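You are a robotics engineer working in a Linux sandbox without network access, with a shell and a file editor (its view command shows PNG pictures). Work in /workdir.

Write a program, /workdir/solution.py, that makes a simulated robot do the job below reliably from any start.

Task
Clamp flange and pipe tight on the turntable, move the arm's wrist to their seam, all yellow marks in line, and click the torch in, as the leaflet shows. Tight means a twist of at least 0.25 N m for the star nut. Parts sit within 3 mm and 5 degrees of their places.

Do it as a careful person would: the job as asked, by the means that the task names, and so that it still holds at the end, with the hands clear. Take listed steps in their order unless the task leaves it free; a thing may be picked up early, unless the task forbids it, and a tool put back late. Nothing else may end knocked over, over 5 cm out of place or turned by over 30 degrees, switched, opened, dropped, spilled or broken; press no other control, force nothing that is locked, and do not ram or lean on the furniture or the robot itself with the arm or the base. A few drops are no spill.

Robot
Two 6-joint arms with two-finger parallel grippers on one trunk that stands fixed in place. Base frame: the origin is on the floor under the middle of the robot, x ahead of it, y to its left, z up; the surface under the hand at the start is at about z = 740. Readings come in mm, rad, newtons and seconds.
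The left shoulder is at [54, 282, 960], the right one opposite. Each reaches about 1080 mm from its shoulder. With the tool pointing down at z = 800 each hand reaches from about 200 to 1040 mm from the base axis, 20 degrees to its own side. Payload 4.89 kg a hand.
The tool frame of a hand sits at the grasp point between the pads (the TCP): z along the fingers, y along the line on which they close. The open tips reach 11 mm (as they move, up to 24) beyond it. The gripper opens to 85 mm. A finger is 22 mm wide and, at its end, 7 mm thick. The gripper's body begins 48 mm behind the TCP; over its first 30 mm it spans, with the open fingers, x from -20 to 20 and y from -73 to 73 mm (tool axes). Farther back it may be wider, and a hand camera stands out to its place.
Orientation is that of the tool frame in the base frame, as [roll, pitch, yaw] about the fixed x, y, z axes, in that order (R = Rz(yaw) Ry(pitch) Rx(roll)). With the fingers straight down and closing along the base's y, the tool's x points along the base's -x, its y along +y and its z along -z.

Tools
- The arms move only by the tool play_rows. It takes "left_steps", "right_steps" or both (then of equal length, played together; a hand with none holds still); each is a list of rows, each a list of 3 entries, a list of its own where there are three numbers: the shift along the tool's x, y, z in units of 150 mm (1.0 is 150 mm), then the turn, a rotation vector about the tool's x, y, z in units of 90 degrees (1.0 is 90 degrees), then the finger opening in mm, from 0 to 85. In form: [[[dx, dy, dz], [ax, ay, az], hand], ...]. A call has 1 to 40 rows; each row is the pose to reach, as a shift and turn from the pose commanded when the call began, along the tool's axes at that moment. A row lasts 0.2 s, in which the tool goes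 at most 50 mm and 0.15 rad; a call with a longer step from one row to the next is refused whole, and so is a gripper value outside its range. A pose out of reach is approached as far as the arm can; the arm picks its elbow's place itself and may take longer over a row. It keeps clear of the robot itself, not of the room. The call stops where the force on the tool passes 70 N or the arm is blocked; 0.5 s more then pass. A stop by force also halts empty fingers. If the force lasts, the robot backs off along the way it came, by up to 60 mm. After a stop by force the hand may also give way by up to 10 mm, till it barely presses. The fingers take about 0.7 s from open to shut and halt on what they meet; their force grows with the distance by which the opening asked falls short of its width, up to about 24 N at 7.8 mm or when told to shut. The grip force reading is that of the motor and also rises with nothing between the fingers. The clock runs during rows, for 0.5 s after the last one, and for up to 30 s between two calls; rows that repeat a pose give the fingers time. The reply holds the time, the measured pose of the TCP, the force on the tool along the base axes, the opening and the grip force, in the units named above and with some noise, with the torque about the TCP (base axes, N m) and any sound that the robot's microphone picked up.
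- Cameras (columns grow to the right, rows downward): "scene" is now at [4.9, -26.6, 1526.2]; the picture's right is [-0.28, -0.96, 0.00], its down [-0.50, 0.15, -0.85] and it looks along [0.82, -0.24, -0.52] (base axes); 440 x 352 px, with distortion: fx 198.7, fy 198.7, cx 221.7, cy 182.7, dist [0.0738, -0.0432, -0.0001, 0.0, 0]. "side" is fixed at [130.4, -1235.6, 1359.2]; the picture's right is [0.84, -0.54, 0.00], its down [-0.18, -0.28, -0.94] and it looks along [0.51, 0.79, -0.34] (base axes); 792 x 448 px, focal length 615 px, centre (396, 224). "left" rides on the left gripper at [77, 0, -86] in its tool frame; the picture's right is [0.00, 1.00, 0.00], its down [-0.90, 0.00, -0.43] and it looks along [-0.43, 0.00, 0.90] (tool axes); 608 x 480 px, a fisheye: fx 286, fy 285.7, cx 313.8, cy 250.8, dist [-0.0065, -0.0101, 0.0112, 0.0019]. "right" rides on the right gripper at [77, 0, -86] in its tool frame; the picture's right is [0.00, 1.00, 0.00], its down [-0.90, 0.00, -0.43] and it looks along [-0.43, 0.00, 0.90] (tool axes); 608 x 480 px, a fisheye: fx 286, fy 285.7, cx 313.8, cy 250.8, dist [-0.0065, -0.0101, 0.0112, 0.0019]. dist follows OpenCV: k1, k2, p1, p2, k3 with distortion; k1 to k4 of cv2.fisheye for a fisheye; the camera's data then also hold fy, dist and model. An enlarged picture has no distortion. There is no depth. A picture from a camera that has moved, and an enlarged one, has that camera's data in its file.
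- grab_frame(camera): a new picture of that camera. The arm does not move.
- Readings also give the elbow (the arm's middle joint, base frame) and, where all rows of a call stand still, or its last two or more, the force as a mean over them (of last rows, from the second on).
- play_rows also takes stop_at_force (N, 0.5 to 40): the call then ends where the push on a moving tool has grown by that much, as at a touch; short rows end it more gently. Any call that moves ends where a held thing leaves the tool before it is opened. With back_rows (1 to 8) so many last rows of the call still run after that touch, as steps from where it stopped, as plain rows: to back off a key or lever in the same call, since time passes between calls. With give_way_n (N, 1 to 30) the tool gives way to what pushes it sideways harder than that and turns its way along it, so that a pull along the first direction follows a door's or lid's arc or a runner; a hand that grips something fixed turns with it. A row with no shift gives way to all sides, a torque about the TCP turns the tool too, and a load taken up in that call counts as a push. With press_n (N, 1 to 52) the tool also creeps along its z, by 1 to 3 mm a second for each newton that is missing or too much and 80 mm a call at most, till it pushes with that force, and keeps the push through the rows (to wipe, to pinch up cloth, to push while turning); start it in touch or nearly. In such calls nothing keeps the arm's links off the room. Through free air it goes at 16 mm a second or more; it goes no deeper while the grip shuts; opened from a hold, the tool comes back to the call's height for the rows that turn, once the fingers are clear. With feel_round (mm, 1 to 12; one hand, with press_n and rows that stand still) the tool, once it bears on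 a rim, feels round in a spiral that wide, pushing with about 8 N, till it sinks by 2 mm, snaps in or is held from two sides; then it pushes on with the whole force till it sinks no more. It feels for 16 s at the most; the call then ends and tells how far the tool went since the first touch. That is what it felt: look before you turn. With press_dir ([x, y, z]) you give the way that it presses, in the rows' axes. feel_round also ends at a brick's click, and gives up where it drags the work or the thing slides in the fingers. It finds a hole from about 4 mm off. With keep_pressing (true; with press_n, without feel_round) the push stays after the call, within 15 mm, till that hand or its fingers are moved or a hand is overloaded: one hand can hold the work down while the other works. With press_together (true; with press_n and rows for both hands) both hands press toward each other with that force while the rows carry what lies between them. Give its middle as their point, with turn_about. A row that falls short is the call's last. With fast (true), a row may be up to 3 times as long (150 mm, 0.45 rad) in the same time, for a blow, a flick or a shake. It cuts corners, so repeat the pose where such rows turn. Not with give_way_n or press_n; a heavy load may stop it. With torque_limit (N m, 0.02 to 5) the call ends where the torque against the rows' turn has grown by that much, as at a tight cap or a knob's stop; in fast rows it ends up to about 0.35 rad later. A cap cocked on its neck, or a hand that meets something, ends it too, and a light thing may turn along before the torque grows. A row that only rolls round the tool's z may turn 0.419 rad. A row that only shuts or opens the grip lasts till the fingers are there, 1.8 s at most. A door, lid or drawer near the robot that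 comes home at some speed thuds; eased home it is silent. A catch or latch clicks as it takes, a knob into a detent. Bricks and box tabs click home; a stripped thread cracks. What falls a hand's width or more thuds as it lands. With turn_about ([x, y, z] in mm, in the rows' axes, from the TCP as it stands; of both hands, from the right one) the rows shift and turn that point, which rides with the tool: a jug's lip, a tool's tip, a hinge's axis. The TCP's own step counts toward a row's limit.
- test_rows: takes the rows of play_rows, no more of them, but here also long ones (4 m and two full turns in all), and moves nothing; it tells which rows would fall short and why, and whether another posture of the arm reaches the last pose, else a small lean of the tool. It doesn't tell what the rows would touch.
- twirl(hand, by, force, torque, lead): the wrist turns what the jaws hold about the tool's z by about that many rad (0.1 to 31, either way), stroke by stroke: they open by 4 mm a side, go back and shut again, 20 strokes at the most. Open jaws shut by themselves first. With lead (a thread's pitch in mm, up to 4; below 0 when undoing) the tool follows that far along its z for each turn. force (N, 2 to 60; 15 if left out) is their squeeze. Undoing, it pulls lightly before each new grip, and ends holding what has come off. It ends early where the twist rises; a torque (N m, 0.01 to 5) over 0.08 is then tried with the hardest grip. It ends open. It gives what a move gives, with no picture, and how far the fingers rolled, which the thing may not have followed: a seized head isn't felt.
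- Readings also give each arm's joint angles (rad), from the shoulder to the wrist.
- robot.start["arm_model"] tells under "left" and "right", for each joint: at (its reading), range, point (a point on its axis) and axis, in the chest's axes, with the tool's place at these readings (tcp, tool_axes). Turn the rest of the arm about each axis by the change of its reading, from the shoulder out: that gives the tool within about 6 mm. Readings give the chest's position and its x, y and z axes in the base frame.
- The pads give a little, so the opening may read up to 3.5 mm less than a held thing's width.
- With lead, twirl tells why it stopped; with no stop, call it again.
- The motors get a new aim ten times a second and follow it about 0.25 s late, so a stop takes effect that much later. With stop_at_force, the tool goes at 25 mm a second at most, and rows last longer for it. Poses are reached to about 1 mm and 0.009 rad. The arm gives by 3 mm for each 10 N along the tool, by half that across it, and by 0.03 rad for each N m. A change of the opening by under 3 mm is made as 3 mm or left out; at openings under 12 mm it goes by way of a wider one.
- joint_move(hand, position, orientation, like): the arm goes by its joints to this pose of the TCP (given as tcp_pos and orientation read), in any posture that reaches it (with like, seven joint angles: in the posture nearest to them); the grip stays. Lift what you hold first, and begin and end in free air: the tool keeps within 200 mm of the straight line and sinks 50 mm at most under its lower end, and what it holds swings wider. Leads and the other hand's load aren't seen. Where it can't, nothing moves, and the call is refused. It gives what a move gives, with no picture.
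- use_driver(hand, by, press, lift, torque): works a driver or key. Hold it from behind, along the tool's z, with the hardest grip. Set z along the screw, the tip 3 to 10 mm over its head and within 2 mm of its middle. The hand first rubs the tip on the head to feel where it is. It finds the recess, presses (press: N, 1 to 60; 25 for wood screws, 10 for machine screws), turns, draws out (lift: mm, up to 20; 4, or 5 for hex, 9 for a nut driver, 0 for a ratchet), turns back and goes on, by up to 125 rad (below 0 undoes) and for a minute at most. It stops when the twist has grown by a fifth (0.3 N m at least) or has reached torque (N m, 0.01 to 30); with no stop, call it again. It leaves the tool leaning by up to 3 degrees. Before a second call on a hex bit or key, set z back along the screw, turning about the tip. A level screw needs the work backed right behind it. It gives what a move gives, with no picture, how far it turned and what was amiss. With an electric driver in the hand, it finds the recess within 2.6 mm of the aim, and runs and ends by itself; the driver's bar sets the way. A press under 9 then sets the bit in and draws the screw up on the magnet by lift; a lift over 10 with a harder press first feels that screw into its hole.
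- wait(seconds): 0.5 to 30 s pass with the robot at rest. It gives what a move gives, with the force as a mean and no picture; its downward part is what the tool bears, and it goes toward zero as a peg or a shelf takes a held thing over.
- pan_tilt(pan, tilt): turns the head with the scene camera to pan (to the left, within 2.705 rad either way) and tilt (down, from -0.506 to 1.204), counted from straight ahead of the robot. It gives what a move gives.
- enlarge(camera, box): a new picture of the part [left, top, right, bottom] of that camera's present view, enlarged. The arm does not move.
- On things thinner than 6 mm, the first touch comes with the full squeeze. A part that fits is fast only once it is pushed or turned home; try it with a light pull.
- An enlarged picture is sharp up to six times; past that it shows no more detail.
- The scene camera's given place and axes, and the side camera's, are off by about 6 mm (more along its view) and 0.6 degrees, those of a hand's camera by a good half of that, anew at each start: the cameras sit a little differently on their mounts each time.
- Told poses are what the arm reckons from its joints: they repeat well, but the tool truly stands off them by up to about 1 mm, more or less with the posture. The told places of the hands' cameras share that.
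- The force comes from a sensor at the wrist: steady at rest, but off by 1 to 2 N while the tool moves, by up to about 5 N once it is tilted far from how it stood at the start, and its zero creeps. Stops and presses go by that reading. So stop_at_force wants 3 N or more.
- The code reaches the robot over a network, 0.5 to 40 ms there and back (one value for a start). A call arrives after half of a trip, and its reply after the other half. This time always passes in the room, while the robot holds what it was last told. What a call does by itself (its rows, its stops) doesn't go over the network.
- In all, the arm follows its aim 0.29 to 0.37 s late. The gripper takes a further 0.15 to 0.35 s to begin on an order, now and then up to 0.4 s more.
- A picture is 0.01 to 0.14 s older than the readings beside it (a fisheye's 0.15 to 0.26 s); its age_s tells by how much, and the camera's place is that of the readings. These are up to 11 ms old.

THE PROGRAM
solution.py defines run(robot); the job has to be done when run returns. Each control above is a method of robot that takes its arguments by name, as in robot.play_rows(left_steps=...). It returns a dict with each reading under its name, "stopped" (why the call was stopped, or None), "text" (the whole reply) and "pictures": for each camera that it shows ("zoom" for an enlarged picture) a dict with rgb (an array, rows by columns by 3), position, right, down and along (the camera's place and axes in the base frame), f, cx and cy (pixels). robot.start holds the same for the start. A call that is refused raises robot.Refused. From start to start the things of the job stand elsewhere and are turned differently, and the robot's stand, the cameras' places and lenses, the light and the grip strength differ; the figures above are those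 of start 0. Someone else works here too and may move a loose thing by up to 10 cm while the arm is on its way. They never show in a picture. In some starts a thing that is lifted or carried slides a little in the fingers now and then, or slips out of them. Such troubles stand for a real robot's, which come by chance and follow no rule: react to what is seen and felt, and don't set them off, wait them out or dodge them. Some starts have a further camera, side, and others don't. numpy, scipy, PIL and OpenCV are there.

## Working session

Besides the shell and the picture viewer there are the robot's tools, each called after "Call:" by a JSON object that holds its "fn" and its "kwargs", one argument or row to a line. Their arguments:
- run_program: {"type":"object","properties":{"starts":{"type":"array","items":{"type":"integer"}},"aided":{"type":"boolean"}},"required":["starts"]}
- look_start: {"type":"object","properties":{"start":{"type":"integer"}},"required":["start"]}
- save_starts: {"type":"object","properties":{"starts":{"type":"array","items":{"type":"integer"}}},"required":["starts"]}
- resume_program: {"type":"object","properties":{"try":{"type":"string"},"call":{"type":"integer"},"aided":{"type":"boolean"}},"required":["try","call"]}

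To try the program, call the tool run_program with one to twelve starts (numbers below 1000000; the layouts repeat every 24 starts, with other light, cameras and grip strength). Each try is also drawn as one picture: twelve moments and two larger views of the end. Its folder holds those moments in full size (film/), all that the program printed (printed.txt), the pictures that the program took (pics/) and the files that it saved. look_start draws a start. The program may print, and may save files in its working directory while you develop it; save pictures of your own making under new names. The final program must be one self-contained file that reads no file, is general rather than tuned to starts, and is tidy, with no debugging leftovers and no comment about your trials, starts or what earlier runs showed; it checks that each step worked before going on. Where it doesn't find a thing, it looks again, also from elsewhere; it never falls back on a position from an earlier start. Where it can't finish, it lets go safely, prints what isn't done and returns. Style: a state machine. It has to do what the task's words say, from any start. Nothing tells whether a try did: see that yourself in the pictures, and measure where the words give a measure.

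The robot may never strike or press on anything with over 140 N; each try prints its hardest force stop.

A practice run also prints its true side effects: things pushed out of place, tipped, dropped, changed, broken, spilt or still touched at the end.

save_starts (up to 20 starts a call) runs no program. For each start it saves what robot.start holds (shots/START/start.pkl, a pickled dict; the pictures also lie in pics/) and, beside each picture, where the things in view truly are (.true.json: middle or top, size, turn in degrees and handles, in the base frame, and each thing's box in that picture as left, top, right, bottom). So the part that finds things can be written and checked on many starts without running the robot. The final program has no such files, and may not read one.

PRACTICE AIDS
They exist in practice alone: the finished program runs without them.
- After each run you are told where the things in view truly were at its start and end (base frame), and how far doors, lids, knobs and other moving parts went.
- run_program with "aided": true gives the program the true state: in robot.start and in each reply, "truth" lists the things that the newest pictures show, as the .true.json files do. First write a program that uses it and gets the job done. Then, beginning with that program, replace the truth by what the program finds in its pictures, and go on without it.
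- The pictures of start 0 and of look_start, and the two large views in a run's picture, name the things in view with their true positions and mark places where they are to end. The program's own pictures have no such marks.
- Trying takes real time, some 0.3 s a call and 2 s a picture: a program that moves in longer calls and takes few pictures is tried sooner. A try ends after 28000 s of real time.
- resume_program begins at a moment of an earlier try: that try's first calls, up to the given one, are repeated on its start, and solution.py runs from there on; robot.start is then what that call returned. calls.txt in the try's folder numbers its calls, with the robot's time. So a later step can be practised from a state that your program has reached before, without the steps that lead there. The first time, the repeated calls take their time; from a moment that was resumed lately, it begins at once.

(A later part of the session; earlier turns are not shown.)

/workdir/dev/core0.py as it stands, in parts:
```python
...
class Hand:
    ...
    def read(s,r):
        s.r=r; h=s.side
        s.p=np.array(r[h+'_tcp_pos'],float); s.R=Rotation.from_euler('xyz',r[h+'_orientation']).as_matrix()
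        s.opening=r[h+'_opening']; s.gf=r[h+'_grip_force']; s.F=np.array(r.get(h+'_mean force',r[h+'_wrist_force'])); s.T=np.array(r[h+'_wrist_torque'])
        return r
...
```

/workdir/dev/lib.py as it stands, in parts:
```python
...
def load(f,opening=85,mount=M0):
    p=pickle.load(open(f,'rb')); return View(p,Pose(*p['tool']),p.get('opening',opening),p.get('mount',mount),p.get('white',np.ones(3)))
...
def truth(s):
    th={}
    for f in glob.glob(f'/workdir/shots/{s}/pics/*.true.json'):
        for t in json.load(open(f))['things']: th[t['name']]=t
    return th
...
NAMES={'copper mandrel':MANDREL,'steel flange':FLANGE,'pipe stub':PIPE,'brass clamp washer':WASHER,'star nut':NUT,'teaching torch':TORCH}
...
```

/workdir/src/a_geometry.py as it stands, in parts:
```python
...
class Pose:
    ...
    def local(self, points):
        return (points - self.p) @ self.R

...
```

```bash
cd /workdir; for f in dev/e3.py dev/e4.py dev/e5.py dev/e6.py dev/t11.py dev/t12.py dev/t13.py dev/m.py; do echo "### $f"; cat $f; done; ls runs runs/010_start0 runs/010_start0/* | head -80
```

```text
### dev/e3.py
STUD=np.array([820,-130,740.])
def pick(h,name,guess,width,low,tilt=0):
    c=np.array([guess[0],guess[1],740.])
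    for k in range(3):
        R=outward(h.side,c,tilt) if tilt else DOWN
        g=c+Z*(low+11*np.sin(np.radians(tilt)))-R[:,2]*tip(width)
        h.move(g+Z*70,R,grip=min(85,width+22))
        t=h.grab()[name]; n=np.array([*t['centre'][:2],740.])
        if np.linalg.norm(n-c)<3: break
        c=n
    print(stretch(h.side,g,R))
    h.move(g+Z*8,R,step=25); h.move(g,R,step=5,stop_at_force=5)
    h.move(grip=0); h.by(Z*65,step=20); print(h.grab().get(name))
    return R.T@(g-c)
def stack(R,name,up,seat,width):
    R.play([([*R.aim[0][:2],740+161+up+15],None),(STUD+Z*(161+up+15),DOWN)],step=30)
    R.move(STUD+Z*(161+up+4),DOWN,hold=1)
    print(R.zoom(STUD+Z*175,45,name[:5]+'0').get(name))
    R.move(STUD+Z*(seat+up),DOWN,step=5,stop_at_force=8)
    if width:
        R.move(grip=width+14); R.move(STUD+Z*200,DOWN); print(R.zoom(STUD+Z*100,55,name[:5]+'1').get(name))
def run(robot):
    L,R=Hand(robot,'left'),Hand(robot,'right')
    up=26+tip(27)
    R.move(STUD+Z*(67+up-2),DOWN,step=5,stop_at_force=8)
    R.move(grip=42); R.move(STUD+Z*200,DOWN); print(R.zoom(STUD+Z*100,55,'man1').get('copper mandrel'))
    R.move([800,30,940])
    pick(R,'steel flange',(851,43),58,3); stack(R,'steel flange',3+tip(58),92,58)
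    R.move([720,50,940])
    pick(R,'pipe stub',(718,58),34,22); stack(R,'pipe stub',22+tip(34),85,34)
    R.move([650,-300,1000])
    L.move([800,200,950],DOWN)
    for name,at,w,low,tilt,to in(('brass clamp washer',(983,39),40,1,24,(720,0,740)),('star nut',(796,250),37,3,0,(720,90,740))):
        off=pick(L,name,at,w,low,tilt)
        Rt=outward('left',to,tilt) if tilt else DOWN
        g=np.array(to)+Rt@off
        L.move(g+Z*65,Rt,step=30); L.move(g+Z*5,Rt,step=20); L.move(g-Z*3,Rt,step=3,stop_at_force=4); L.move(grip=w+16); L.by(Z*80); print(L.grab().get(name))
    L.move([500,420,1000],DOWN)
    R.move([700,0,950])
    pick(R,'brass clamp washer',(720,0),40,2); stack(R,'brass clamp washer',2+tip(40),135,40)
    R.move([720,90,940])
    pick(R,'star nut',(720,90),37,4); stack(R,'star nut',4+tip(37),150,0)
    print(side_zoom(robot,STUD+Z*150,60,'s0').get('star nut'))
### dev/e4.py
STUD=np.array([820,-130,740.]); S=np.array([920,-340,740.])
def arc(h,centre,axis,deg,n,**kw):
    p,R=h.aim
    return h.play([(centre+turn(axis,deg*k/n)@(p-centre),turn(axis,deg*k/n)@R) for k in range(1,n+1)],**kw)
def show(h,name=None):
    t=h.grab(name); print({k:v.get('now') for k,v in t.items() if 'now' in v}); return t
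def run(robot):
    L,R=Hand(robot,'left'),Hand(robot,'right')
    r=R.call('twirl',by=25,force=20,torque=.4,lead=1.5); print(r['text'])
    print(side_zoom(robot,STUD+Z*150,60,'s0').get('star nut'))
    R.grip=60
    R.move(STUD+Z*300,DOWN)
    k=np.array([767,-448,901.]); Rw=turn(Z,-45)@DOWN
    R.move(k+Z*130,Rw,grip=40); show(R,'w0')
    side_zoom(robot,R.p+Z*80,130,'g0')
    R.move(k+Z*12,Rw,step=15,stop_at_force=10); R.move(grip=0); R.wait()
    piv=np.array([800-70.71,-340-70.71,901]); ax=unit([1,1,0])
    for i in range(9):
        arc(R,piv,ax,5,2,hold=2); show(R)
    side_zoom(robot,piv,90,'s1')
    R.move(grip=40); show(R); R.move(R.aim[0]-R.R[:,2]*50); R.move([767,-420,1040],DOWN)
    E=S+[-120,0,0]; k=E+turn(Z,45)@[-48.5,0,0]
    Rw=turn(Z,45)@DOWN
    R.move(k+Z*300,Rw,grip=45); show(R,'w1')
    R.move(k+Z*214,Rw,step=15,stop_at_force=10); side_zoom(robot,R.p+Z*30,100,'g1'); R.move(grip=0); R.wait()
    for i in range(9):
        arc(R,E,Z,5,2,hold=2); show(R)
    R.move(grip=45); show(R); R.by(Z*80)
    Rw=turn(Z,45)@DOWN
    R.move(E+Z*300,Rw); R.move(E+Z*252,Rw,step=15,stop_at_force=10); R.move(grip=0); R.wait()
    for i in range(12):
        arc(R,S,Z,-7.5,2,hold=2); show(R)
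    R.move(grip=45); show(R); R.by(Z*80); show(R,'w2')
    side_zoom(robot,S+[-60,120,150],130,'s2')
### dev/e5.py
STUD=np.array([820,-130,740.]); S=np.array([920,-340,740.])
def show(h,name=None):
    t=h.grab(name); print({k:v.get('now') for k,v in t.items() if 'now' in v},t.get('teaching torch')); return t
def look(cam,target):
    a=unit(np.array(target,float)-cam); r=unit(np.cross(Z,a)); R=np.array([r,np.cross(a,r),a]).T@CAM_AXES.T
    return np.array(cam)-R@CAM_AT,R
def run(robot):
    L,R=Hand(robot,'left'),Hand(robot,'right')
    R.move([885,-255,1000]); R.move([780,-420,1040],DOWN)
    c=np.array([893,-489,755.]); n=unit([-1,-1,0]); g=c-48*n
    R0=np.array([n,np.cross(-Z,n),-Z]).T; Rg=R0@turn(Y,15)
    print(Rg, stretch('right',g+Z*10,Rg))
    R.move(g+Z*190+[-30,-30,0],R0,grip=46); show(R,'t0'); R.zoom(c,110,'t0z')
    R.move(g+Z*110,Rg); show(R,'t1'); R.zoom(c+10*n,70,'t1z')
    t=g-Rg[:,2]*13
    R.move(t+Z*30,Rg); R.move(t,Rg,step=5,stop_at_force=5); R.move(grip=0); show(R,'h0')
    R.by(Z*150,step=20); show(R,'h1'); R.zoom(R.p+R.R@[60,0,10],55,'h1z')
    off=Rg.T@(g-t); 
    K=S+[-100,120,161]; a=unit([0,1,-1]); z=unit(np.array([1,0,0])+unit([0,-1,-1])); Ri=np.array([a,np.cross(z,a),z]).T@turn(Y,15)
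    R.move([700,-400,1050])
    p=K-a*(15+143+15)-Ri@off
    R.move(p+[0,0,30],Ri); R.move(p,Ri,hold=2); show(R,'h2'); R.zoom(R.p+R.R@[60,0,10],55,'h2z'); print('off',off,'Ri',Ri.tolist())
    side_zoom(robot,K-a*60,110,'s0')
### dev/e6.py
def show(h,name=None):
    t=h.grab(name); print({k:v.get('now') for k,v in t.items() if 'now' in v},t.get('teaching torch',{}).get('centre')); return t
def run(robot):
    R=Hand(robot,'right')
    hp=np.array([27.3,.23,19.77]); hz=unit(hp-[138.46,1.12,49.23])
    K=np.array([793.2,-249.7,901.2]); a=turn(Z,14.5)@unit([0,-1,1])
    cur=R.R@hz; Ri=turn(np.cross(cur,a),np.degrees(np.arccos(cur@a)))@R.R
    at=lambda d:K+a*(15+d)-Ri@hp
    R.move(at(140),Ri,step=15); R.move(at(122),step=6); R.move(at(10),step=10); R.move(at(4),step=3,hold=2); F0=R.F
    R.move(at(-1),step=3,hold=2); show(R)
    for k in range(1,9):
        r=R.move(at(-1-.4*k)-Z*1.4*k,step=5,stop_at_force=40,hold=2); show(R); print('axial',(R.F-F0)@a)
        if r['stopped'] or 'click' in r['text']: break
    R.zoom(R.p+R.R@[40,0,20],45,f'i0_')
    R.move(at(0),step=2,hold=2); show(R); R.move(at(4),step=2,hold=2); show(R); print('axial',(R.F-F0)@a); R.move(at(0),step=2,hold=2); show(R)
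    R.move(grip=45); show(R); R.by(-R.R[:,2]*60); show(R); R.zoom(K,70,'i9')
### dev/t11.py
exec(open('/workdir/dev/lib.py').read())
from collections import defaultdict
D=defaultdict(list); ims=[]
def feat(rgb,w): l=np.log((rgb+8)/(w+8)); return np.c_[l[:,0]-l[:,1],l[:,2]-l[:,1],l.mean(1)]
for s in range(20):
    th=truth(s); rig=true_rig(th)
    things=[placed(NAMES[n].shapes,true_pose(t)) for n,t in th.items() if n in NAMES]
    for side in('left','right'):
        v=start_view(s,side); body=rig.body()+placed(STAND,rig.base@Pose([-50,-220,0]))+sum(things,[])
        def build(x,view):
            T=v.told@Pose(x[:3],spin(x[3:])).inverse()@v.told.inverse(); return [(sh,T@p) for sh,p in body]
        x=fit([v],build,[3,3,3,.4,.4,.4],(6,4,3,2)); v.calibrate(x)
        g=np.array([[a,b,740.] for a in range(660,1000,20) for b in range(-650,300,20)]); g=g[v.shows(g,body)]; u=v.pixels(g).round().astype(int); c=v.smooth[u[:,1],u[:,0]]; w=np.median(c,0)
        D['wood'].append(feat(c,w))
        if side=='right': print(s,x,w,round(v.support(body),2))
        for b in things+[rig.body(),placed(STAND,rig.base@Pose([-50,-220,0]))]:
            for col,u in v.surface(b,body).items():
                u=u.round().astype(int); D[col+('_t' if len(b)==4 else '_r' if len(b)>4 or len(b)==3 else '')].append(feat(v.rgb[u[:,1],u[:,0]],w))
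        if s<6 and side=='right': ims.append(draw(v,body))
grid(ims,'my/b.png',3)
im=np.full((900,1800,3),255,np.uint8); cols=dict(wood=(200,170,100),copper=(255,120,0),copper_t=(200,80,0),steel=(0,200,255),steel_t=(0,120,255),iron=(90,90,90),iron_r=(120,90,120),brass=(220,220,0),red=(255,0,0),red_r=(255,0,120),teal_r=(0,130,110),green_r=(0,255,0),plate_r=(0,0,255),black_t=(0,0,0),brass_t=(160,160,0))
for k,a in D.items():
    a=np.vstack(a); print(f'{k:9s}',len(a),'med',np.median(a,0),'10%',np.percentile(a,10,0),'90%',np.percentile(a,90,0))
    for q in a[np.random.permutation(len(a))[:500]]:
        cv2.circle(im,(int(400+q[0]*280),int(450-q[1]*380)),2,cols[k],-1); cv2.circle(im,(int(1300+(q[0]-q[1])*200),int(200-q[2]*280)),2,cols[k],-1)
Image.fromarray(im).save('my/a.png')
### dev/t12.py
exec(open('/workdir/dev/lib.py').read())
ims=[]
def free(pose,x,frame): 
    return pose.turned(frame.R@x[3:6],pose.p).shifted(frame.R@x[:3])
for n in('h1z','h2z'):
    v=load(f'runs/010_start0/{n}.pkl',26.8)
    g=v.tool@Pose([0,0,13],turn(Y,-15)@turn(Y,-90))@Pose([0,0,-28])
    x=fit([v],lambda x,_:placed(TORCH.shapes,free(g,x,v.tool)),[4,1,4,1,4,1],(16,12,8,5,3,3)); p=free(g,x,v.tool); h=v.tool.inverse()@p
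    print(n,x,h.p,h.z,h.at([0,0,-115]),p.at([0,0,-19.5]),v.support(placed(TORCH.shapes,p))); ims.append(draw(v,placed(TORCH.shapes,p)))
rig=Rig(Pose([920,-340,740]),[14.7,89.8,45]); B=placed(TORCH.shapes,p)
x=fit([v],lambda x,_:rig.changed(x[:3],0,x[3:]).arm(),[1,1,1,1,1,1],(8,5,3,3),B); print(x); r=rig.changed(x[:3],0,x[3:]); ims.append(draw(v,r.arm(),B)); print(r.socket.p,r.socket.z,rig.socket.p,rig.socket.z)
for f,th,op,up in(('007_start0/m0',MANDREL,26.4,50),('008_start0/pipe 0',PIPE,33.2,45.3),('008_start0/brass0',WASHER,39.6,24.7)):
    v=load(f'runs/{f}.pkl',op); g=Pose(v.tool.p-Z*up); rig=Rig(Pose([920,-340,740]),[90,45,0])
    x=fit([v],lambda x,_:placed(th.shapes,free(g,x,v.tool))+[(TURNTABLE,rig.stud.shifted(x[6:]))],[4,1,3,.5,3,.1,1,1,1],(12,8,5,3,3)); p=free(g,x,v.tool)
    print(f,v.tool.p,x,p.p,p.z,v.support(placed(th.shapes,p))); ims.append(draw(v,placed(th.shapes,p)+[(TURNTABLE,rig.stud.shifted(x[6:]))]))
grid(ims,'my/a.png',3)
### dev/t13.py
exec(open('/workdir/dev/lib.py').read())
ims=[]
for n,op,fo in(('i0_',26.4,89.5),('i9',45,86.1)):
    v=load(f'{sys.argv[1]}/{n}.pkl',op); rig=Rig(Pose([920.4,-341,740]),[14.7,fo,45])
    def build(x,_):
        r=rig.changed(x[:3],0,x[3:6]); return r.arm()+placed(TORCH.shapes,r.socket@Pose([0,0,16+x[6]]))
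    x=fit([v],build,[1,1,1,1,1,1,3],(12,8,5,3,3)); print(n,x,'gap',1+x[6]); ims.append(draw(v,build(x,v),s=1.5))
grid(ims,'my/a.png',2)
### dev/m.py
import sys
from PIL import Image,ImageDraw
out=sys.argv[1]; nc=int(sys.argv[2]); opt=sys.argv[3]; fs=sys.argv[4:]
ims=[Image.open(f).convert('RGB') for f in fs]
if 'r' in opt: ims=[i.rotate(180) for i in ims]
import re
m=re.search(r's([\d.]+)',opt)
if m: ims=[i.resize((int(i.width*float(m[1])),int(i.height*float(m[1]))),Image.LANCZOS) for i in ims]
if 'n' in opt:
    for i,f in zip(ims,fs): ImageDraw.Draw(i).text((4,4),'/'.join(f.split('/')[-2:]),fill=(255,255,0))
w=max(i.width for i in ims);h=max(i.height for i in ims)
M=Image.new('RGB',(w*nc,h*((len(ims)+nc-1)//nc)))
for k,i in enumerate(ims): M.paste(i,((k%nc)*w,(k//nc)*h))
M.save(out)
runs/010_start0/calls.txt
runs/010_start0/film.png
runs/010_start0/h0.pkl
runs/010_start0/h0.png
runs/010_start0/h1.pkl
runs/010_start0/h1.png
runs/010_start0/h1z.pkl
runs/010_start0/h1z.png
runs/010_start0/h2.pkl
runs/010_start0/h2.png
runs/010_start0/h2z.pkl
runs/010_start0/h2z.png
runs/010_start0/printed.txt
runs/010_start0/s0.png
runs/010_start0/solution.py
runs/010_start0/t0.pkl
runs/010_start0/t0.png
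runs/010_start0/t0z.pkl
runs/010_start0/t0z.png
runs/010_start0/t1.pkl
runs/010_start0/t1.png
runs/010_start0/t1z.pkl
runs/010_start0/t1z.png

runs:
002_start0
003_start0
004_start0
005_start0
006_start0
007_start0
008_start0
009_start0
010_start0
011_start0
012_start0

runs/010_start0:
calls.txt
film
film.png
h0.pkl
h0.png
h1.pkl
h1.png
h1z.pkl
h1z.png
h2.pkl
h2.png
h2z.pkl
h2z.png
pics
printed.txt
s0.png
solution.py
t0.pkl
t0.png
t0z.pkl
t0z.png
t1.pkl
t1.png
t1z.pkl
t1z.png

runs/010_start0/film:
00_129s.png
01_198s.png
02_210s.png
03_210s.png
04_223s.png
05_237s.png
06_250s.png
07_264s.png
08_278s.png
09_278s.png
10_293s.png
11_306s.png

runs/010_start0/pics:
225_right.json
```

View /workdir/start0/pics/000_scene.png

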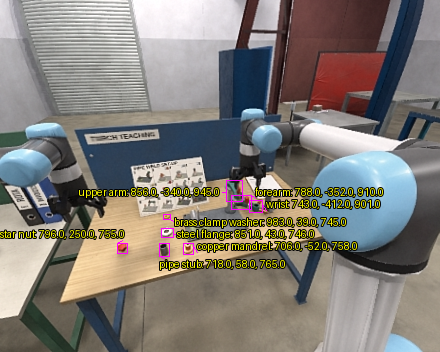

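View /workdir/start0/pics/000_side.png

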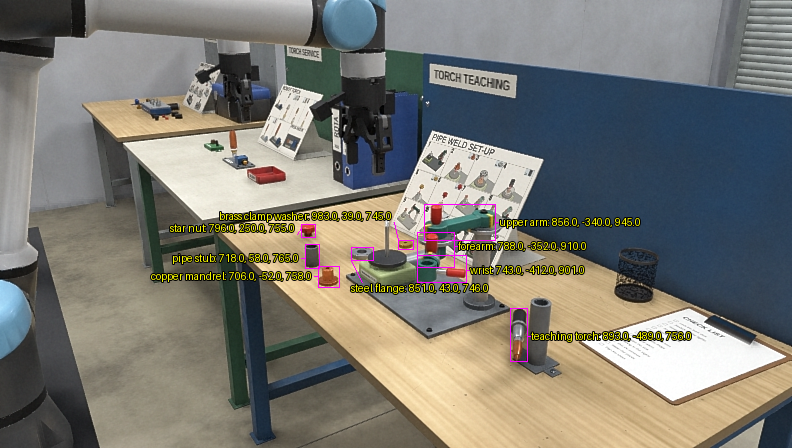

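```bash
cd /workdir; python dev/m.py my/a.png 4 rns0.8 $(for s in 0 3 4 6 8 18; do echo shots/$s/pics/000_left.png shots/$s/pics/000_right.png; done); ls shots/0/pics; python - <<'E'
exec(open('/workdir/dev/lib.py').read())
for s in range(20):
    th=truth(s); st=pickle.load(open(f'shots/{s}/start.pkl','rb'))
    print(s,st['left_tcp_pos'],st['right_tcp_pos'],th['upper arm']['pivot'][:2],[(n.split()[-1][:4],[int(c) for c in t['centre'][:2]]) for n,t in th.items() if n in NAMES], th.get('teaching torch',{}).get('yaw'), 'side' in st['pictures'])
print(st.keys()); print(st['pictures']['left'].keys())
E
```

```text
000_left.json
000_left.png
000_left.true.json
000_right.json
000_right.png
000_right.true.json
000_scene.json
000_scene.png
000_scene.true.json
000_side.json
000_side.png
000_side.true.json
0 [633.4, 262.3, 1090.8] [655.0, -321.7, 1091.0] [920.0, -340.0] [('mand', [706, -52]), ('flan', [851, 43]), ('stub', [718, 58]), ('wash', [983, 39]), ('nut', [796, 250]), ('torc', [893, -489])] -45.0 True
1 [514.5, 222.2, 1142.4] [500.2, -252.8, 1135.2] [920.0, -340.0] [('mand', [844, 55]), ('flan', [728, 75]), ('stub', [939, 47]), ('wash', [722, 191]), ('nut', [872, 166]), ('torc', [908, -583])] -143.0 True
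2 [505.8, 241.4, 1166.4] [524.5, -197.4, 1156.4] [920.0, -340.0] [('mand', [736, 141]), ('flan', [679, -191]), ('stub', [907, 12]), ('wash', [696, -28]), ('nut', [750, 52]), ('torc', [822, -486])] -158.0 True
3 [538.9, 153.7, 1076.5] [561.7, -363.3, 1079.9] [920.0, -440.0] [('mand', [682, -50]), ('flan', [863, -20]), ('stub', [810, 100]), ('wash', [674, -263]), ('nut', [679, 38]), ('torc', [861, -600])] 129.0 True
4 [615.6, 340.9, 1064.5] [514.1, -223.7, 1151.1] [970.0, -290.0] [('mand', [753, 144]), ('flan', [715, -36]), ('stub', [884, 116]), ('wash', [786, 217]), ('nut', [751, 35]), ('torc', [777, -596])] -115.0 True
5 [575.8, 178.6, 1129.8] [510.0, -233.0, 1080.4] [920.0, -390.0] [('mand', [838, -34]), ('flan', [783, 75]), ('stub', [701, 83]), ('wash', [875, 37]), ('nut', [731, -68]), ('torc', [903, -629])] -117.0 True
6 [496.8, 260.6, 1094.1] [542.4, -141.9, 1080.0] [920.0, -290.0] [('mand', [855, 89]), ('flan', [675, -139]), ('stub', [662, 218]), ('wash', [837, 190]), ('nut', [691, 4]), ('torc', [1042, -404])] -7.0 True
7 [514.4, 224.3, 1094.1] [538.3, -155.2, 1071.7] [920.0, -290.0] [('mand', [853, 97]), ('flan', [671, -36]), ('stub', [813, 237]), ('wash', [693, -197]), ('nut', [682, 43]), ('torc', [906, -453])] -112.0 True
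8 [500.4, 253.1, 1142.4] [520.9, -207.4, 1152.2] [970.0, -240.0] [('mand', [832, 105]), ('flan', [836, 190]), ('stub', [925, 173]), ('wash', [740, -22]), ('nut', [965, 256]), ('torc', [857, -449])] -154.0 True
9 [525.5, 195.4, 1163.9] [631.7, -284.8, 1093.1] [920.0, -340.0] [('mand', [847, 16]), ('flan', [687, -36]), ('stub', [927, 22]), ('wash', [910, 128]), ('nut', [956, 220]), ('torc', [801, -510])] 110.0 True
10 [517.0, 217.0, 1131.6] [638.4, -249.5, 1087.3] [920.0, -340.0] [('mand', [803, 180]), ('flan', [679, -217]), ('stub', [687, 15]), ('wash', [663, 129]), ('nut', [989, 139]), ('torc', [865, -473])] 29.0 True
11 [572.9, 195.1, 1153.2] [662.7, -385.8, 1073.6] [920.0, -340.0] [('mand', [654, -19]), ('flan', [715, -121]), ('stub', [929, -11]), ('wash', [848, 77]), ('nut', [730, 140]), ('torc', [782, -682])] -162.0 True
12 [468.1, 78.2, 1173.0] [673.9, -432.9, 1091.8] [920.0, -440.0] [('mand', [713, -50]), ('flan', [837, -97]), ('stub', [659, -267]), ('wash', [689, 37]), ('nut', [915, 114]), ('torc', [752, -740])] 72.0 True
13 [613.2, 351.8, 1142.9] [517.1, -217.2, 1159.4] [920.0, -290.0] [('mand', [747, 86]), ('flan', [684, -47]), ('stub', [947, 198]), ('wash', [901, 71]), ('nut', [866, 153]), ('torc', [1032, -304])] 94.0 True
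14 [527.2, 191.3, 1136.1] [518.8, -213.3, 1163.7] [920.0, -340.0] [('mand', [682, 34]), ('flan', [856, 174]), ('stub', [810, 287]), ('wash', [796, 36]), ('nut', [673, -77]), ('torc', [778, -494])] -118.0 True
15 [604.8, 252.8, 1065.2] [541.4, -144.9, 1119.4] [920.0, -340.0] [('mand', [887, 233]), ('flan', [663, -19]), ('stub', [977, 154]), ('wash', [695, 176]), ('nut', [821, 5]), ('torc', [874, -625])] 141.0 True
16 [542.2, 141.0, 1167.7] [505.4, -242.2, 1113.6] [920.0, -340.0] [('mand', [790, 172]), ('flan', [793, -1]), ('stub', [718, 58]), ('wash', [947, 62]), ('nut', [655, -165]), ('torc', [878, -500])] 48.0 True
17 [533.0, 172.6, 1143.0] [528.0, -274.0, 1114.5] [920.0, -340.0] [('mand', [877, 28]), ('flan', [816, 171]), ('stub', [668, -207]), ('wash', [774, 10]), ('nut', [924, 204]), ('torc', [945, -457])] 93.0 True
18 [521.1, 207.3, 1113.1] [537.9, -157.5, 1077.2] [920.0, -340.0] [('mand', [832, 162]), ('flan', [896, 34]), ('stub', [707, 23]), ('wash', [716, -125]), ('nut', [921, 207]), ('torc', [810, -390])] -179.0 True
19 [549.2, 113.3, 1107.9] [555.6, -345.0, 1098.6] [920.0, -390.0] [('mand', [964, -59]), ('flan', [931, 96]), ('stub', [771, 150]), ('wash', [678, 140]), ('nut', [729, -186]), ('torc', [761, -549])] 70.0 True
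dict_keys(['stopped', 'text', 'time_s', 'left_tcp_pos', 'left_orientation', 'left_wrist_force', 'left_wrist_torque', 'left_opening', 'left_grip_force', 'left_joint angles', 'left_elbow', 'right_tcp_pos', 'right_orientation', 'right_wrist_force', 'right_wrist_torque', 'right_opening', 'right_grip_force', 'right_joint angles', 'right_elbow', 'chest position', 'chest axes', 'head pan, tilt', 'pictures', 'arm_model'])
dict_keys(['position', 'right', 'down', 'along', 'f', 'cx', 'cy', 'fy', 'dist', 'model', 'age_s', 'rgb'])
```

View /workdir/my/a.png

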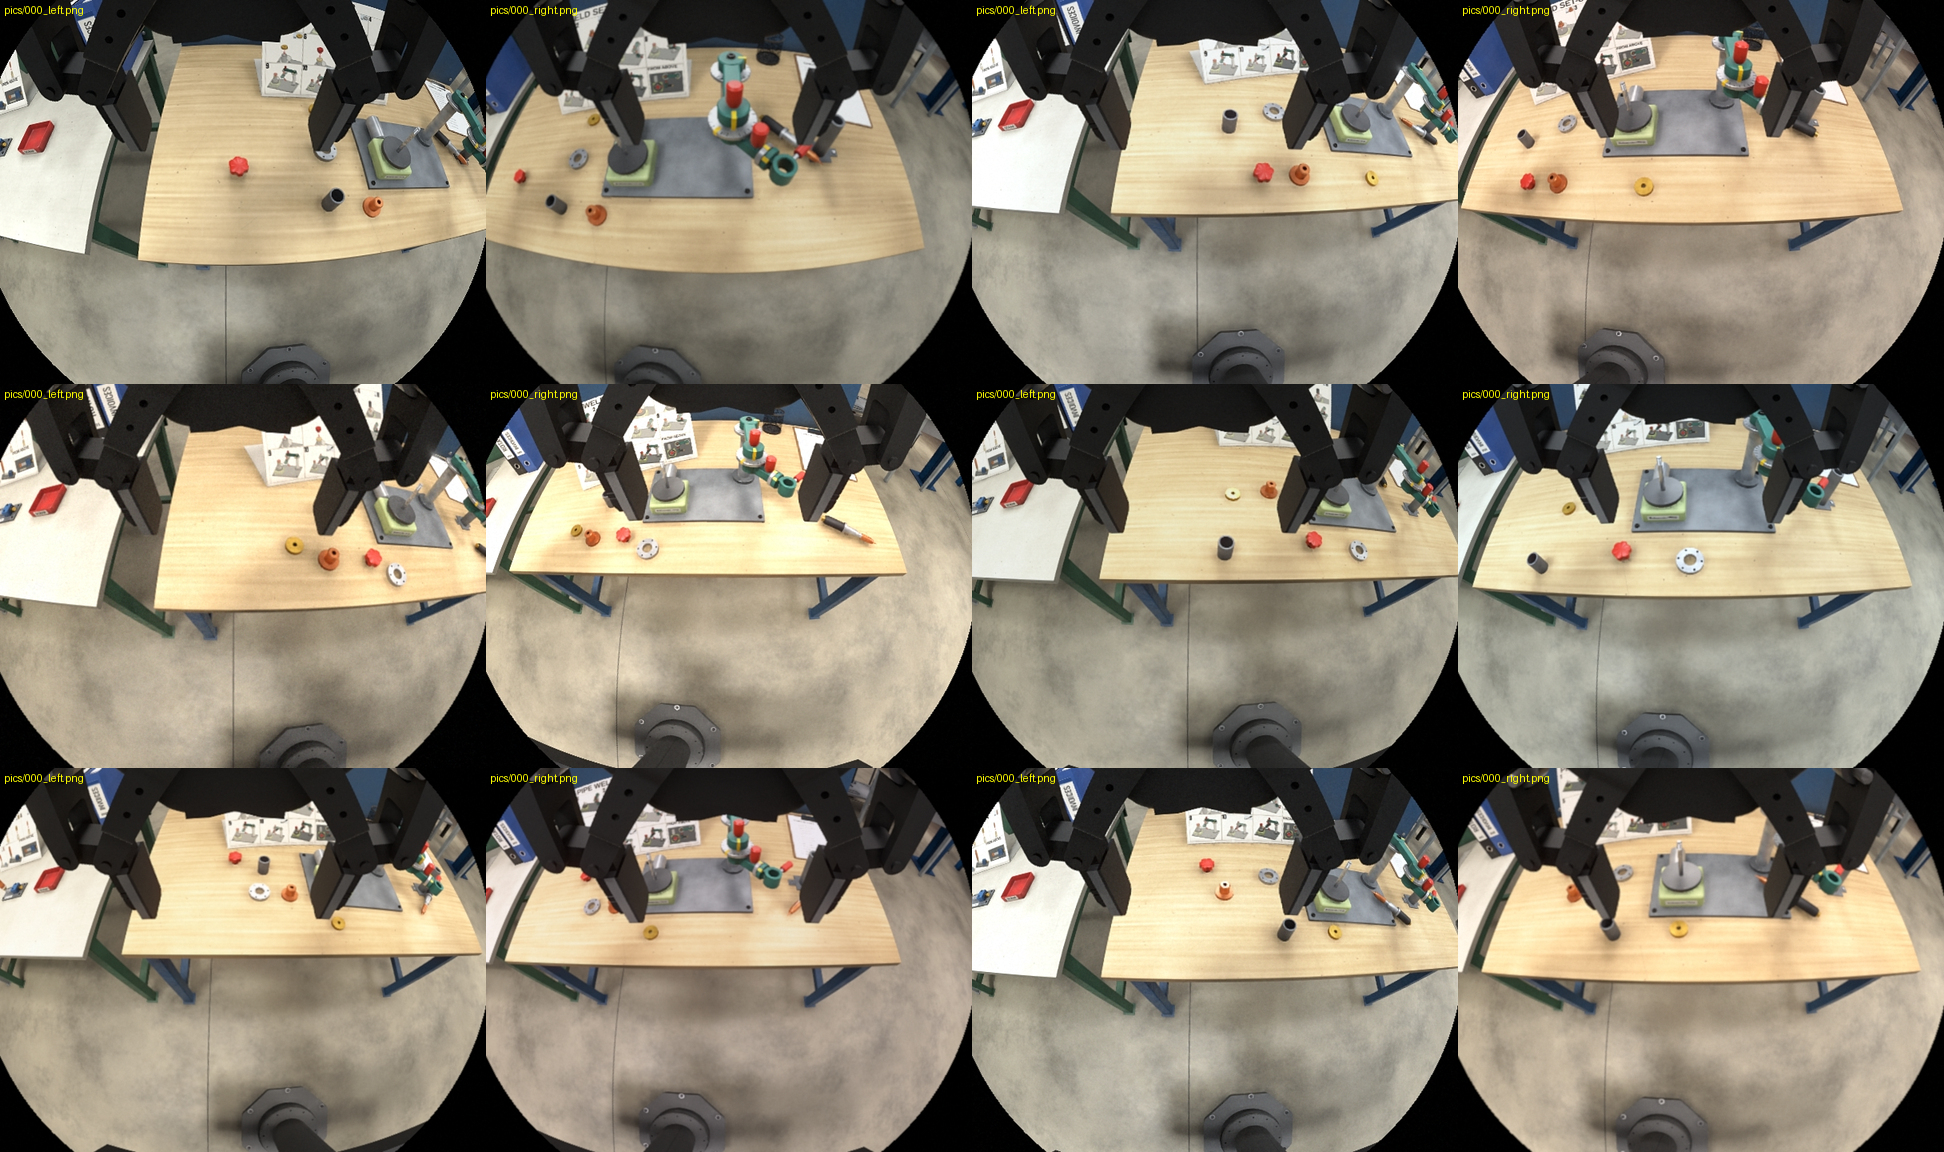

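```bash
cd /workdir; python - <<'E'
exec(open('/workdir/dev/lib.py').read())
for s in range(0,20,3):
    st=pickle.load(open(f'shots/{s}/start.pkl','rb'))
    for side in('left','right'):
        p=st['pictures'][side]; T=Pose(st[side+'_tcp_pos'],Rotation.from_euler('xyz',st[side+'_orientation']).as_matrix())
        print(s,side,T.local(np.array(p['position'])),np.round(T.R.T@p['along'],4).tolist(),p['f'],p['fy'],p['cx'],p['cy'],p['dist'],p['rgb'].shape,st['chest position'])
print(json.dumps(st['arm_model'])[:2500])
E
cat runs/011_start0/printed.txt | cut -c1-260; echo; cat runs/012_start0/printed.txt | cut -c1-260
```

```text
0 left [ 76.53   1.07 -85.55] [-0.4298, -0.0018, 0.903] 286.0 285.7 313.8 250.8 [-0.01 -0.01  0.01  0.  ] (480, 608, 3) [-0.1, -0.1, 959.9]
0 right [ 75.2   0.9 -86.1] [-0.4301, -0.0009, 0.9028] 286.0 285.7 313.8 250.8 [-0.01 -0.01  0.01  0.  ] (480, 608, 3) [-0.1, -0.1, 959.9]
3 left [ 75.9   -0.19 -85.5 ] [-0.4321, 0.0018, 0.9018] 286.0 285.7 313.8 250.8 [-0.01 -0.01  0.01  0.  ] (480, 608, 3) [0.1, -0.1, 959.7]
3 right [ 76.2   -1.29 -86.4 ] [-0.4315, 0.0011, 0.9021] 286.0 285.7 313.8 250.8 [-0.01 -0.01  0.01  0.  ] (480, 608, 3) [0.1, -0.1, 959.7]
6 left [ 76.1   0.5 -85. ] [-0.4304, 0.0012, 0.9026] 286.0 285.7 313.8 250.8 [-0.01 -0.01  0.01  0.  ] (480, 608, 3) [0.1, 0.0, 960.3]
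6 right [ 75.7   -1.26 -85.8 ] [-0.4308, 0.0015, 0.9025] 286.0 285.7 313.8 250.8 [-0.01 -0.01  0.01  0.  ] (480, 608, 3) [0.1, 0.0, 960.3]
9 left [ 77.8    0.69 -85.1 ] [-0.4306, -0.0021, 0.9026] 286.0 285.7 313.8 250.8 [-0.01 -0.01  0.01  0.  ] (480, 608, 3) [0.1, -0.0, 960.1]
9 right [ 76.63   1.52 -86.25] [-0.4303, -0.0006, 0.9028] 286.0 285.7 313.8 250.8 [-0.01 -0.01  0.01  0.  ] (480, 608, 3) [0.1, -0.0, 960.1]
12 left [ 76.03   0.71 -85.25] [-0.4309, -0.0007, 0.9024] 286.0 285.7 313.8 250.8 [-0.01 -0.01  0.01  0.  ] (480, 608, 3) [0.1, -0.1, 959.9]
12 right [ 75.1   -0.78 -86.  ] [-0.4316, 0.0007, 0.9021] 286.0 285.7 313.8 250.8 [-0.01 -0.01  0.01  0.  ] (480, 608, 3) [0.1, -0.1, 959.9]
15 left [ 76.2  -0.8 -85.3] [-0.4302, 0.0012, 0.9028] 286.0 285.7 313.8 250.8 [-0.01 -0.01  0.01  0.  ] (480, 608, 3) [-0.2, 0.1, 960.0]
15 right [ 77.5  -1.2 -86.1] [-0.4301, -0.0002, 0.9029] 286.0 285.7 313.8 250.8 [-0.01 -0.01  0.01  0.  ] (480, 608, 3) [-0.2, 0.1, 960.0]
18 left [ 77.3  -0.9 -85.3] [-0.4314, 0.0004, 0.9021] 286.0 285.7 313.8 250.8 [-0.01 -0.01  0.01  0.  ] (480, 608, 3) [-0.0, 0.1, 959.9]
18 right [ 78.6   -0.28 -85.8 ] [-0.4311, 0.001, 0.9023] 286.0 285.7 313.8 250.8 [-0.01 -0.01  0.01  0.  ] (480, 608, 3) [-0.0, 0.1, 959.9]
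{"left": {"at": [0.16493, -0.00314, 0.0, 1.65038, 1.64794, 1.5708, 0.16511], "range": [[-2.96706, 2.96706], [-1.65806, 1.95477], [0.0, 0.0], [0.03491, 2.86234], [-1.15192, 4.76475], [-2.96706, 2.96706], [-3.05433, 3.05433]], "point": [[60.0, 420.0, 0.0], [37.3, 283.9, 0.0], [37.3, 283.9, 0.0], [57.6, 413.3, 425.0], [443.1, 349.1, 395.0], [422.3, 223.8, 395.0], [521.0, 207.4, 295.1]], "axis": [[0.0, 0.0, -1.0], [0.1642, 0.9864, 0.0], [0.0, 0.0, 0.0], [0.1642, 0.9864, 0.0], [-0.1642, -0.9864, 0.0], [0.9864, -0.1642, 0.0006], [-0.0006, 0.0001, 1.0]], "slides": [false, false, false, false, false, false, false], "tcp": [521.1, 207.4, 153.1], "tool_axes": [[-1.0, -0.0001, -0.0006], [-0.0001, 1.0, -0.0001], [0.0006, -0.0001, -1.0]]}, "right": {"at": [0.25429, 0.09844, 0.0, 1.63607, 1.73486, 1.5708, 0.25395], "range": [[-2.96706, 2.96706], [-1.65806, 1.95477], [0.0, 0.0], [0.03491, 2.86234], [-1.15192, 4.76475], [-2.96706, 2.96706], [-3.05433, 3.05433]], "point": [[60.0, -420.0, 0.0], [25.3, -286.4, 0.0], [25.3, -286.4, 0.0], [98.6, -402.7, 422.9], [473.0, -305.5, 359.1], [441.0, -182.5, 359.1], [537.9, -157.4, 259.1]], "axis": [[0.0, 0.0, 1.0], [-0.2515, 0.9679, 0.0], [0.0, 0.0, 0.0], [-0.2515, 0.9679, 0.0], [0.2515, -0.9679, 0.0], [-0.9679, -0.2515, -0.0004], [0.0004, 0.0001, -1.0]], "slides": [false, false, false, false, false, false, false], "tcp": [537.9, -157.4, 117.1], "tool_axes": [[-1.0, -0.0004, -0.0004], [-0.0004, 1.0, 0.0001], [0.0004, 0.0001, -1.0]]}}
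 306.8 r move [ 818.1 -372.1 1040. ] [  6.2 -43.2 -54. ] F [-1.6  2.7 -4.4] T [-0.42, -0.39, -0.22] op 26.8 23.9 stops so far: 1, the hardest at 73 N
 308.3 r move [ 814.4 -359.4 1026.7] [  6.2 -43.2 -54.1] F [-1.5  2.1 -4.4] T [-0.34, -0.36, -0.15] op 26.8 23.9 stops so far: 1, the hardest at 73 N
{'upper arm': 14.7, 'wrist': 45.0, 'forearm': 89.8} [813.0, -330.0, 983.0]
 311.4 r move [ 806.9 -331.2  997.3] [  6.2 -43.2 -54.1] F [-1.1  1.9 -4.2] T [-0.31, -0.28, -0.16] op 26.8 23.3 stops so far: 1, the hardest at 73 N
{'upper arm': 14.7, 'wrist': 45.0, 'forearm': 89.8} [806.0, -301.0, 954.0]
 314.0 r move [ 801.7 -306.3  973. ] [  6.2 -43.2 -54.1] F [-1.2  2.2 -3.9] T [-0.28, -0.3, -0.16] op 26.8 24.2 stops so far: 1, the hardest at 73 N
{'wrist': 45.0, 'upper arm': 14.7, 'forearm': 89.8} [800.0, -276.0, 929.0]
 315.6 r move [ 798.4 -300.1  965.4] [  6.2 -43.2 -54.1] F [-1.3  1.9 -3.9] T [-0.28, -0.3, -0.11] op 26.8 24.1 stops so far: 1, the hardest at 73 N
{'wrist': 45.0, 'upper arm': 14.7, 'forearm': 89.8} [797.0, -270.0, 922.0]
 317.1 r move [ 797.6 -295.8  960.4] [  6.2 -43.2 -54.1] F [-0.6  1.7 -4.1] T [-0.33, -0.27, -0.2] op 26.8 23.9 stops so far: 1, the hardest at 73 N
{'wrist': 45.0, 'upper arm': 14.9, 'forearm': 89.8} [796.0, -266.0, 917.0]
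 318.7 r move [ 796.8 -289.8  954.7] [  6.1 -43.3 -54.1] F [-1.2  1.1 -4.6] T [-0.4, -0.3, -0.15] op 26.4 23.9 stops so far: 1, the hardest at 73 N
{'wrist': 45.0, 'forearm': 89.8, 'upper arm': 14.8} [795.0, -260.0, 911.0]
 320.2 r move [ 795.1 -284.2  949.7] [  6.2 -43.3 -54.1] F [-0.1  0.6 -4.8] T [-0.41, -0.34, -0.23] op 26.4 23.9 stops so far: 1, the hardest at 73 N
{'wrist': 45.0, 'forearm': 89.6, 'upper arm': 14.7} [794.0, -254.0, 906.0]
 321.4 r move [ 794.5 -281.9  946.7] [  6.3 -43.2 -54. ] F [-0.7  1.6 -4.3] T [-0.31, -0.29, -0.14] op 26.4 23.8 stops so far: 1, the hardest at 73 N
{'wrist': 45.0, 'forearm': 89.7, 'upper arm': 14.8} [793.0, -252.0, 903.0]
 322.6 r move [ 793.8 -279.6  944.1] [  6.3 -43.2 -54. ] F [-1.1  1.8 -4. ] T [-0.28, -0.29, -0.14] op 26.4 23.9 stops so far: 1, the hardest at 73 N
{'wrist': 45.0, 'forearm': 89.7, 'upper arm': 14.8} [792.0, -250.0, 900.0]
 323.8 r move [ 793.6 -278.6  943.3] [  6.3 -43.2 -54. ] F [-0.5  1.3 -4.2] T [-0.33, -0.33, -0.12] op 26.4 23.8 stops so far: 1, the hardest at 73 N
{'wrist': 45.0, 'forearm': 89.8, 'upper arm': 14.9} [792.0, -249.0, 900.0]
 325.0 r move [ 793.2 -277.4  942.2] [  6.2 -43.3 -54.1] F [ 0.1  0.3 -3.5] T [-0.33, -0.29, -0.2] op 26.4 24.3 stops so far: 1, the hardest at 73 N
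{'wrist': 45.0, 'forearm': 89.7, 'upper arm': 14.9} [792.0, -247.0, 898.0]
 326.3 r move [ 793.1 -277.   942.2] [  6.2 -43.4 -54.1] F [ 0.6 -0.9 -2.3] T [-0.33, -0.29, -0.21] op 26.4 23.7 stops so far: 1, the hardest at 73 N
{'wrist': 44.9, 'forearm': 89.5, 'upper arm': 14.8} [792.0, -247.0, 898.0]
 327.8 r move [ 792.9 -276.8  941.9] [  6.3 -43.5 -54.2] F [ 0.4 -1.5  1.1] T [-0.28, -0.29, -0.2] op 26.4 24.0 stops so far: 1, the hardest at 73 N
{'wrist': 44.9, 'forearm': 89.4, 'upper arm': 14.7} [792.0, -247.0, 898.0]
 329.0 r move [ 792.6 -275.5  941.7] [  6.5 -43.6 -54.4] F [ 1.6 -1.8  2.5] T [-0.23, -0.34, -0.29] op 26.4 23.7 stops so far: 1, the hardest at 73 N
{'wrist': 45.0, 'forearm': 88.7, 'upper arm': 14.6} [792.0, -245.0, 898.0]
 330.2 r move [ 792.2 -272.8  941.4] [  6.9 -43.7 -54.6] F [ 0.2 -1.9  7.8] T [-0.04, -0.42, -0.32] op 26.4 24.1 stops so far: 1, the hardest at 73 N
{'wrist': 44.9, 'forearm': 87.1, 'upper arm': 14.5} [791.0, -242.0, 898.0]
 331.6 r move [ 791.7 -271.6  940.9] [  7.1 -44.2 -54.9] F [-0.6 -2.6 16.1] T [-0.04, -0.54, -0.49] op 26.8 23.5 stops so far: 1, the hardest at 73 N
{'wrist': 45.2, 'forearm': 86.2, 'upper arm': 14.5} [791.0, -241.0, 898.0]
 333.9 r move [ 791.5 -271.9  941.1] [  7.1 -44.4 -55.1] F [-1.   1.8 -1.6] T [-0.29, -0.24, -0.16] op 44.8 0.1 stops so far: 1, the hardest at 73 N
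{'wrist': 45.2, 'forearm': 86.1, 'upper arm': 14.7} [791.0, -241.0, 898.0]
 334.9 r move [ 753.7 -256.9  973.6] [  6.7 -43.3 -54. ] F [-1.1  2.1 -2.4] T [-0.32, -0.36, -0.18] op 44.8 0.1 stops so far: 1, the hardest at 73 N
{'wrist': 45.2, 'forearm': 86.1, 'upper arm': 14.7} [791.0, -241.0, 898.0]

 306.8 r move [ 817.9 -371.9 1039.9] [  6.6 -43.1 -54.4] F [-1.5  2.6 -4.6] T [-0.42, -0.38, -0.21] op 26.8 23.7 stops so far: 1, the hardest at 73 N
 308.2 r move [ 814.5 -360.3 1027.1] [  6.6 -43.1 -54.4] F [-1.1  2.1 -4. ] T [-0.33, -0.29, -0.18] op 26.8 24.2 stops so far: 1, the hardest at 73 N
 311.2 r move [ 794.6 -283.3  947. ] [  6.6 -43.2 -54. ] F [-1.   2.2 -3.2] T [-0.31, -0.25, -0.16] op 26.8 23.6 stops so far: 1, the hardest at 73 N
 312.8 r move [ 793.4 -279.2  943.2] [  6.6 -43.2 -54. ] F [-0.1  1.7 -4.5] T [-0.4, -0.31, -0.2] op 26.8 23.4 stops so far: 1, the hardest at 73 N
 314.2 r move [ 793.6 -276.2  942. ] [  6.6 -43.4 -54.1] F [-0.1 -1.9 -1.8] T [-0.37, -0.36, -0.21] op 26.8 24.0 stops so far: 1, the hardest at 73 N
{'wrist': 45.0, 'forearm': 89.3, 'upper arm': 14.5} [792.0, -246.0, 898.0]
 315.4 r move [ 793.1 -276.6  941.7] [  6.8 -43.6 -54.2] F [ 2.1 -0.6  1.7] T [-0.32, -0.42, -0.26] op 26.8 23.3 stops so far: 1, the hardest at 73 N
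{'wrist': 45.0, 'forearm': 89.2, 'upper arm': 14.6} [792.0, -246.0, 898.0]
axial 6.39231218149441
 316.6 r move [ 792.3 -275.   941.1] [  7.2 -43.8 -54.4] F [ 0.1 -1.4  8.7] T [-0.15, -0.38, -0.29] op 26.8 24.0 stops so far: 1, the hardest at 73 N
{'wrist': 45.0, 'forearm': 88.2, 'upper arm': 14.6} [792.0, -245.0, 898.0]
axial 11.534960171095749
 318.1 r move [ 792.7 -274.8  940.3] [  7.6 -44.2 -54.5] F [ 0.1 -1.5 18.6] T [-0.12, -0.51, -0.34] op 26.4 24.1 stops so far: 1, the hardest at 73 N
{'wrist': 45.7, 'forearm': 87.8, 'upper arm': 14.6} [792.0, -244.0, 898.0]
axial 18.576821294658842
 319.6 r move [ 792.1 -275.2  934.8] [  7.9 -44.5 -55.2] F [ 0.8 -2.4 21.1] T [0.18, -0.76, -0.54] op 28.4 23.6 heard: snap stops so far: 1, the hardest at 73 N
{'wrist': 52.9, 'forearm': 86.8, 'upper arm': 14.6} [791.0, -241.0, 898.0]
axial 21.081995533783182
 320.8 r move [ 792.7 -274.9  933.2] [  7.7 -44.5 -55.5] F [-2.1 -4.3 19.7] T [0.16, -0.7, -0.66] op 28.8 24.2 stops so far: 1, the hardest at 73 N
{'wrist': 54.5, 'forearm': 86.6, 'upper arm': 14.4} [791.0, -240.0, 898.0]
axial 20.936976088766958
 322.0 r move [ 792.1 -274.4  929.4] [  7.8 -44.2 -55.6] F [-0.3 -3.9 17.5] T [0.35, -0.72, -0.63] op 30.4 24.1 heard: click stops so far: 1, the hardest at 73 N
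{'wrist': 59.4, 'forearm': 85.5, 'upper arm': 14.4} [791.0, -238.0, 898.0]
axial 19.361240527442114
 324.5 r move [ 792.2 -275.5  930. ] [  7.  -43.5 -55. ] F [-2.3 -1.5 -1.2] T [-0.03, -0.52, -0.55] op 30.4 24.1 stops so far: 1, the hardest at 73 N
{'wrist': 58.9, 'forearm': 85.9, 'upper arm': 14.7} [790.0, -239.0, 898.0]
 327.1 r move [ 794.  -277.5  939.1] [  6.2 -43.3 -53.9] F [ -3.1   3.2 -13.6] T [-0.57, -0.39, -0.23] op 26.4 23.4 heard: click, click stops so far: 1, the hardest at 73 N
{'wrist': 45.2, 'forearm': 90.2, 'upper arm': 15.1} [791.0, -248.0, 898.0]
axial -7.969249429757777
 328.5 r move [ 793.8 -277.3  939.6] [  6.1 -43.3 -54. ] F [ -0.2   3.7 -21.1] T [-0.57, -0.4, -0.2] op 26.4 23.6 stops so far: 1, the hardest at 73 N
{'wrist': 44.6, 'forearm': 90.2, 'upper arm': 15.1} [792.0, -248.0, 897.0]
 331.0 r move [ 793.7 -276.9  939.6] [  6.2 -43.3 -53.9] F [-2.2  2.6 -4.4] T [-0.31, -0.4, -0.18] op 44.8 0.1 stops so far: 1, the hardest at 73 N
{'wrist': 44.9, 'forearm': 90.2, 'upper arm': 15.1} [792.0, -248.0, 897.0]
 332.0 r move [ 754.9 -263.3  988.7] [  6.2 -43.3 -53.9] F [-0.9  2.4 -2.3] T [-0.37, -0.34, -0.23] op 44.8 0.0 stops so far: 1, the hardest at 73 N
{'wrist': 44.9, 'forearm': 90.2, 'upper arm': 15.1} [792.0, -248.0, 897.0]
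```

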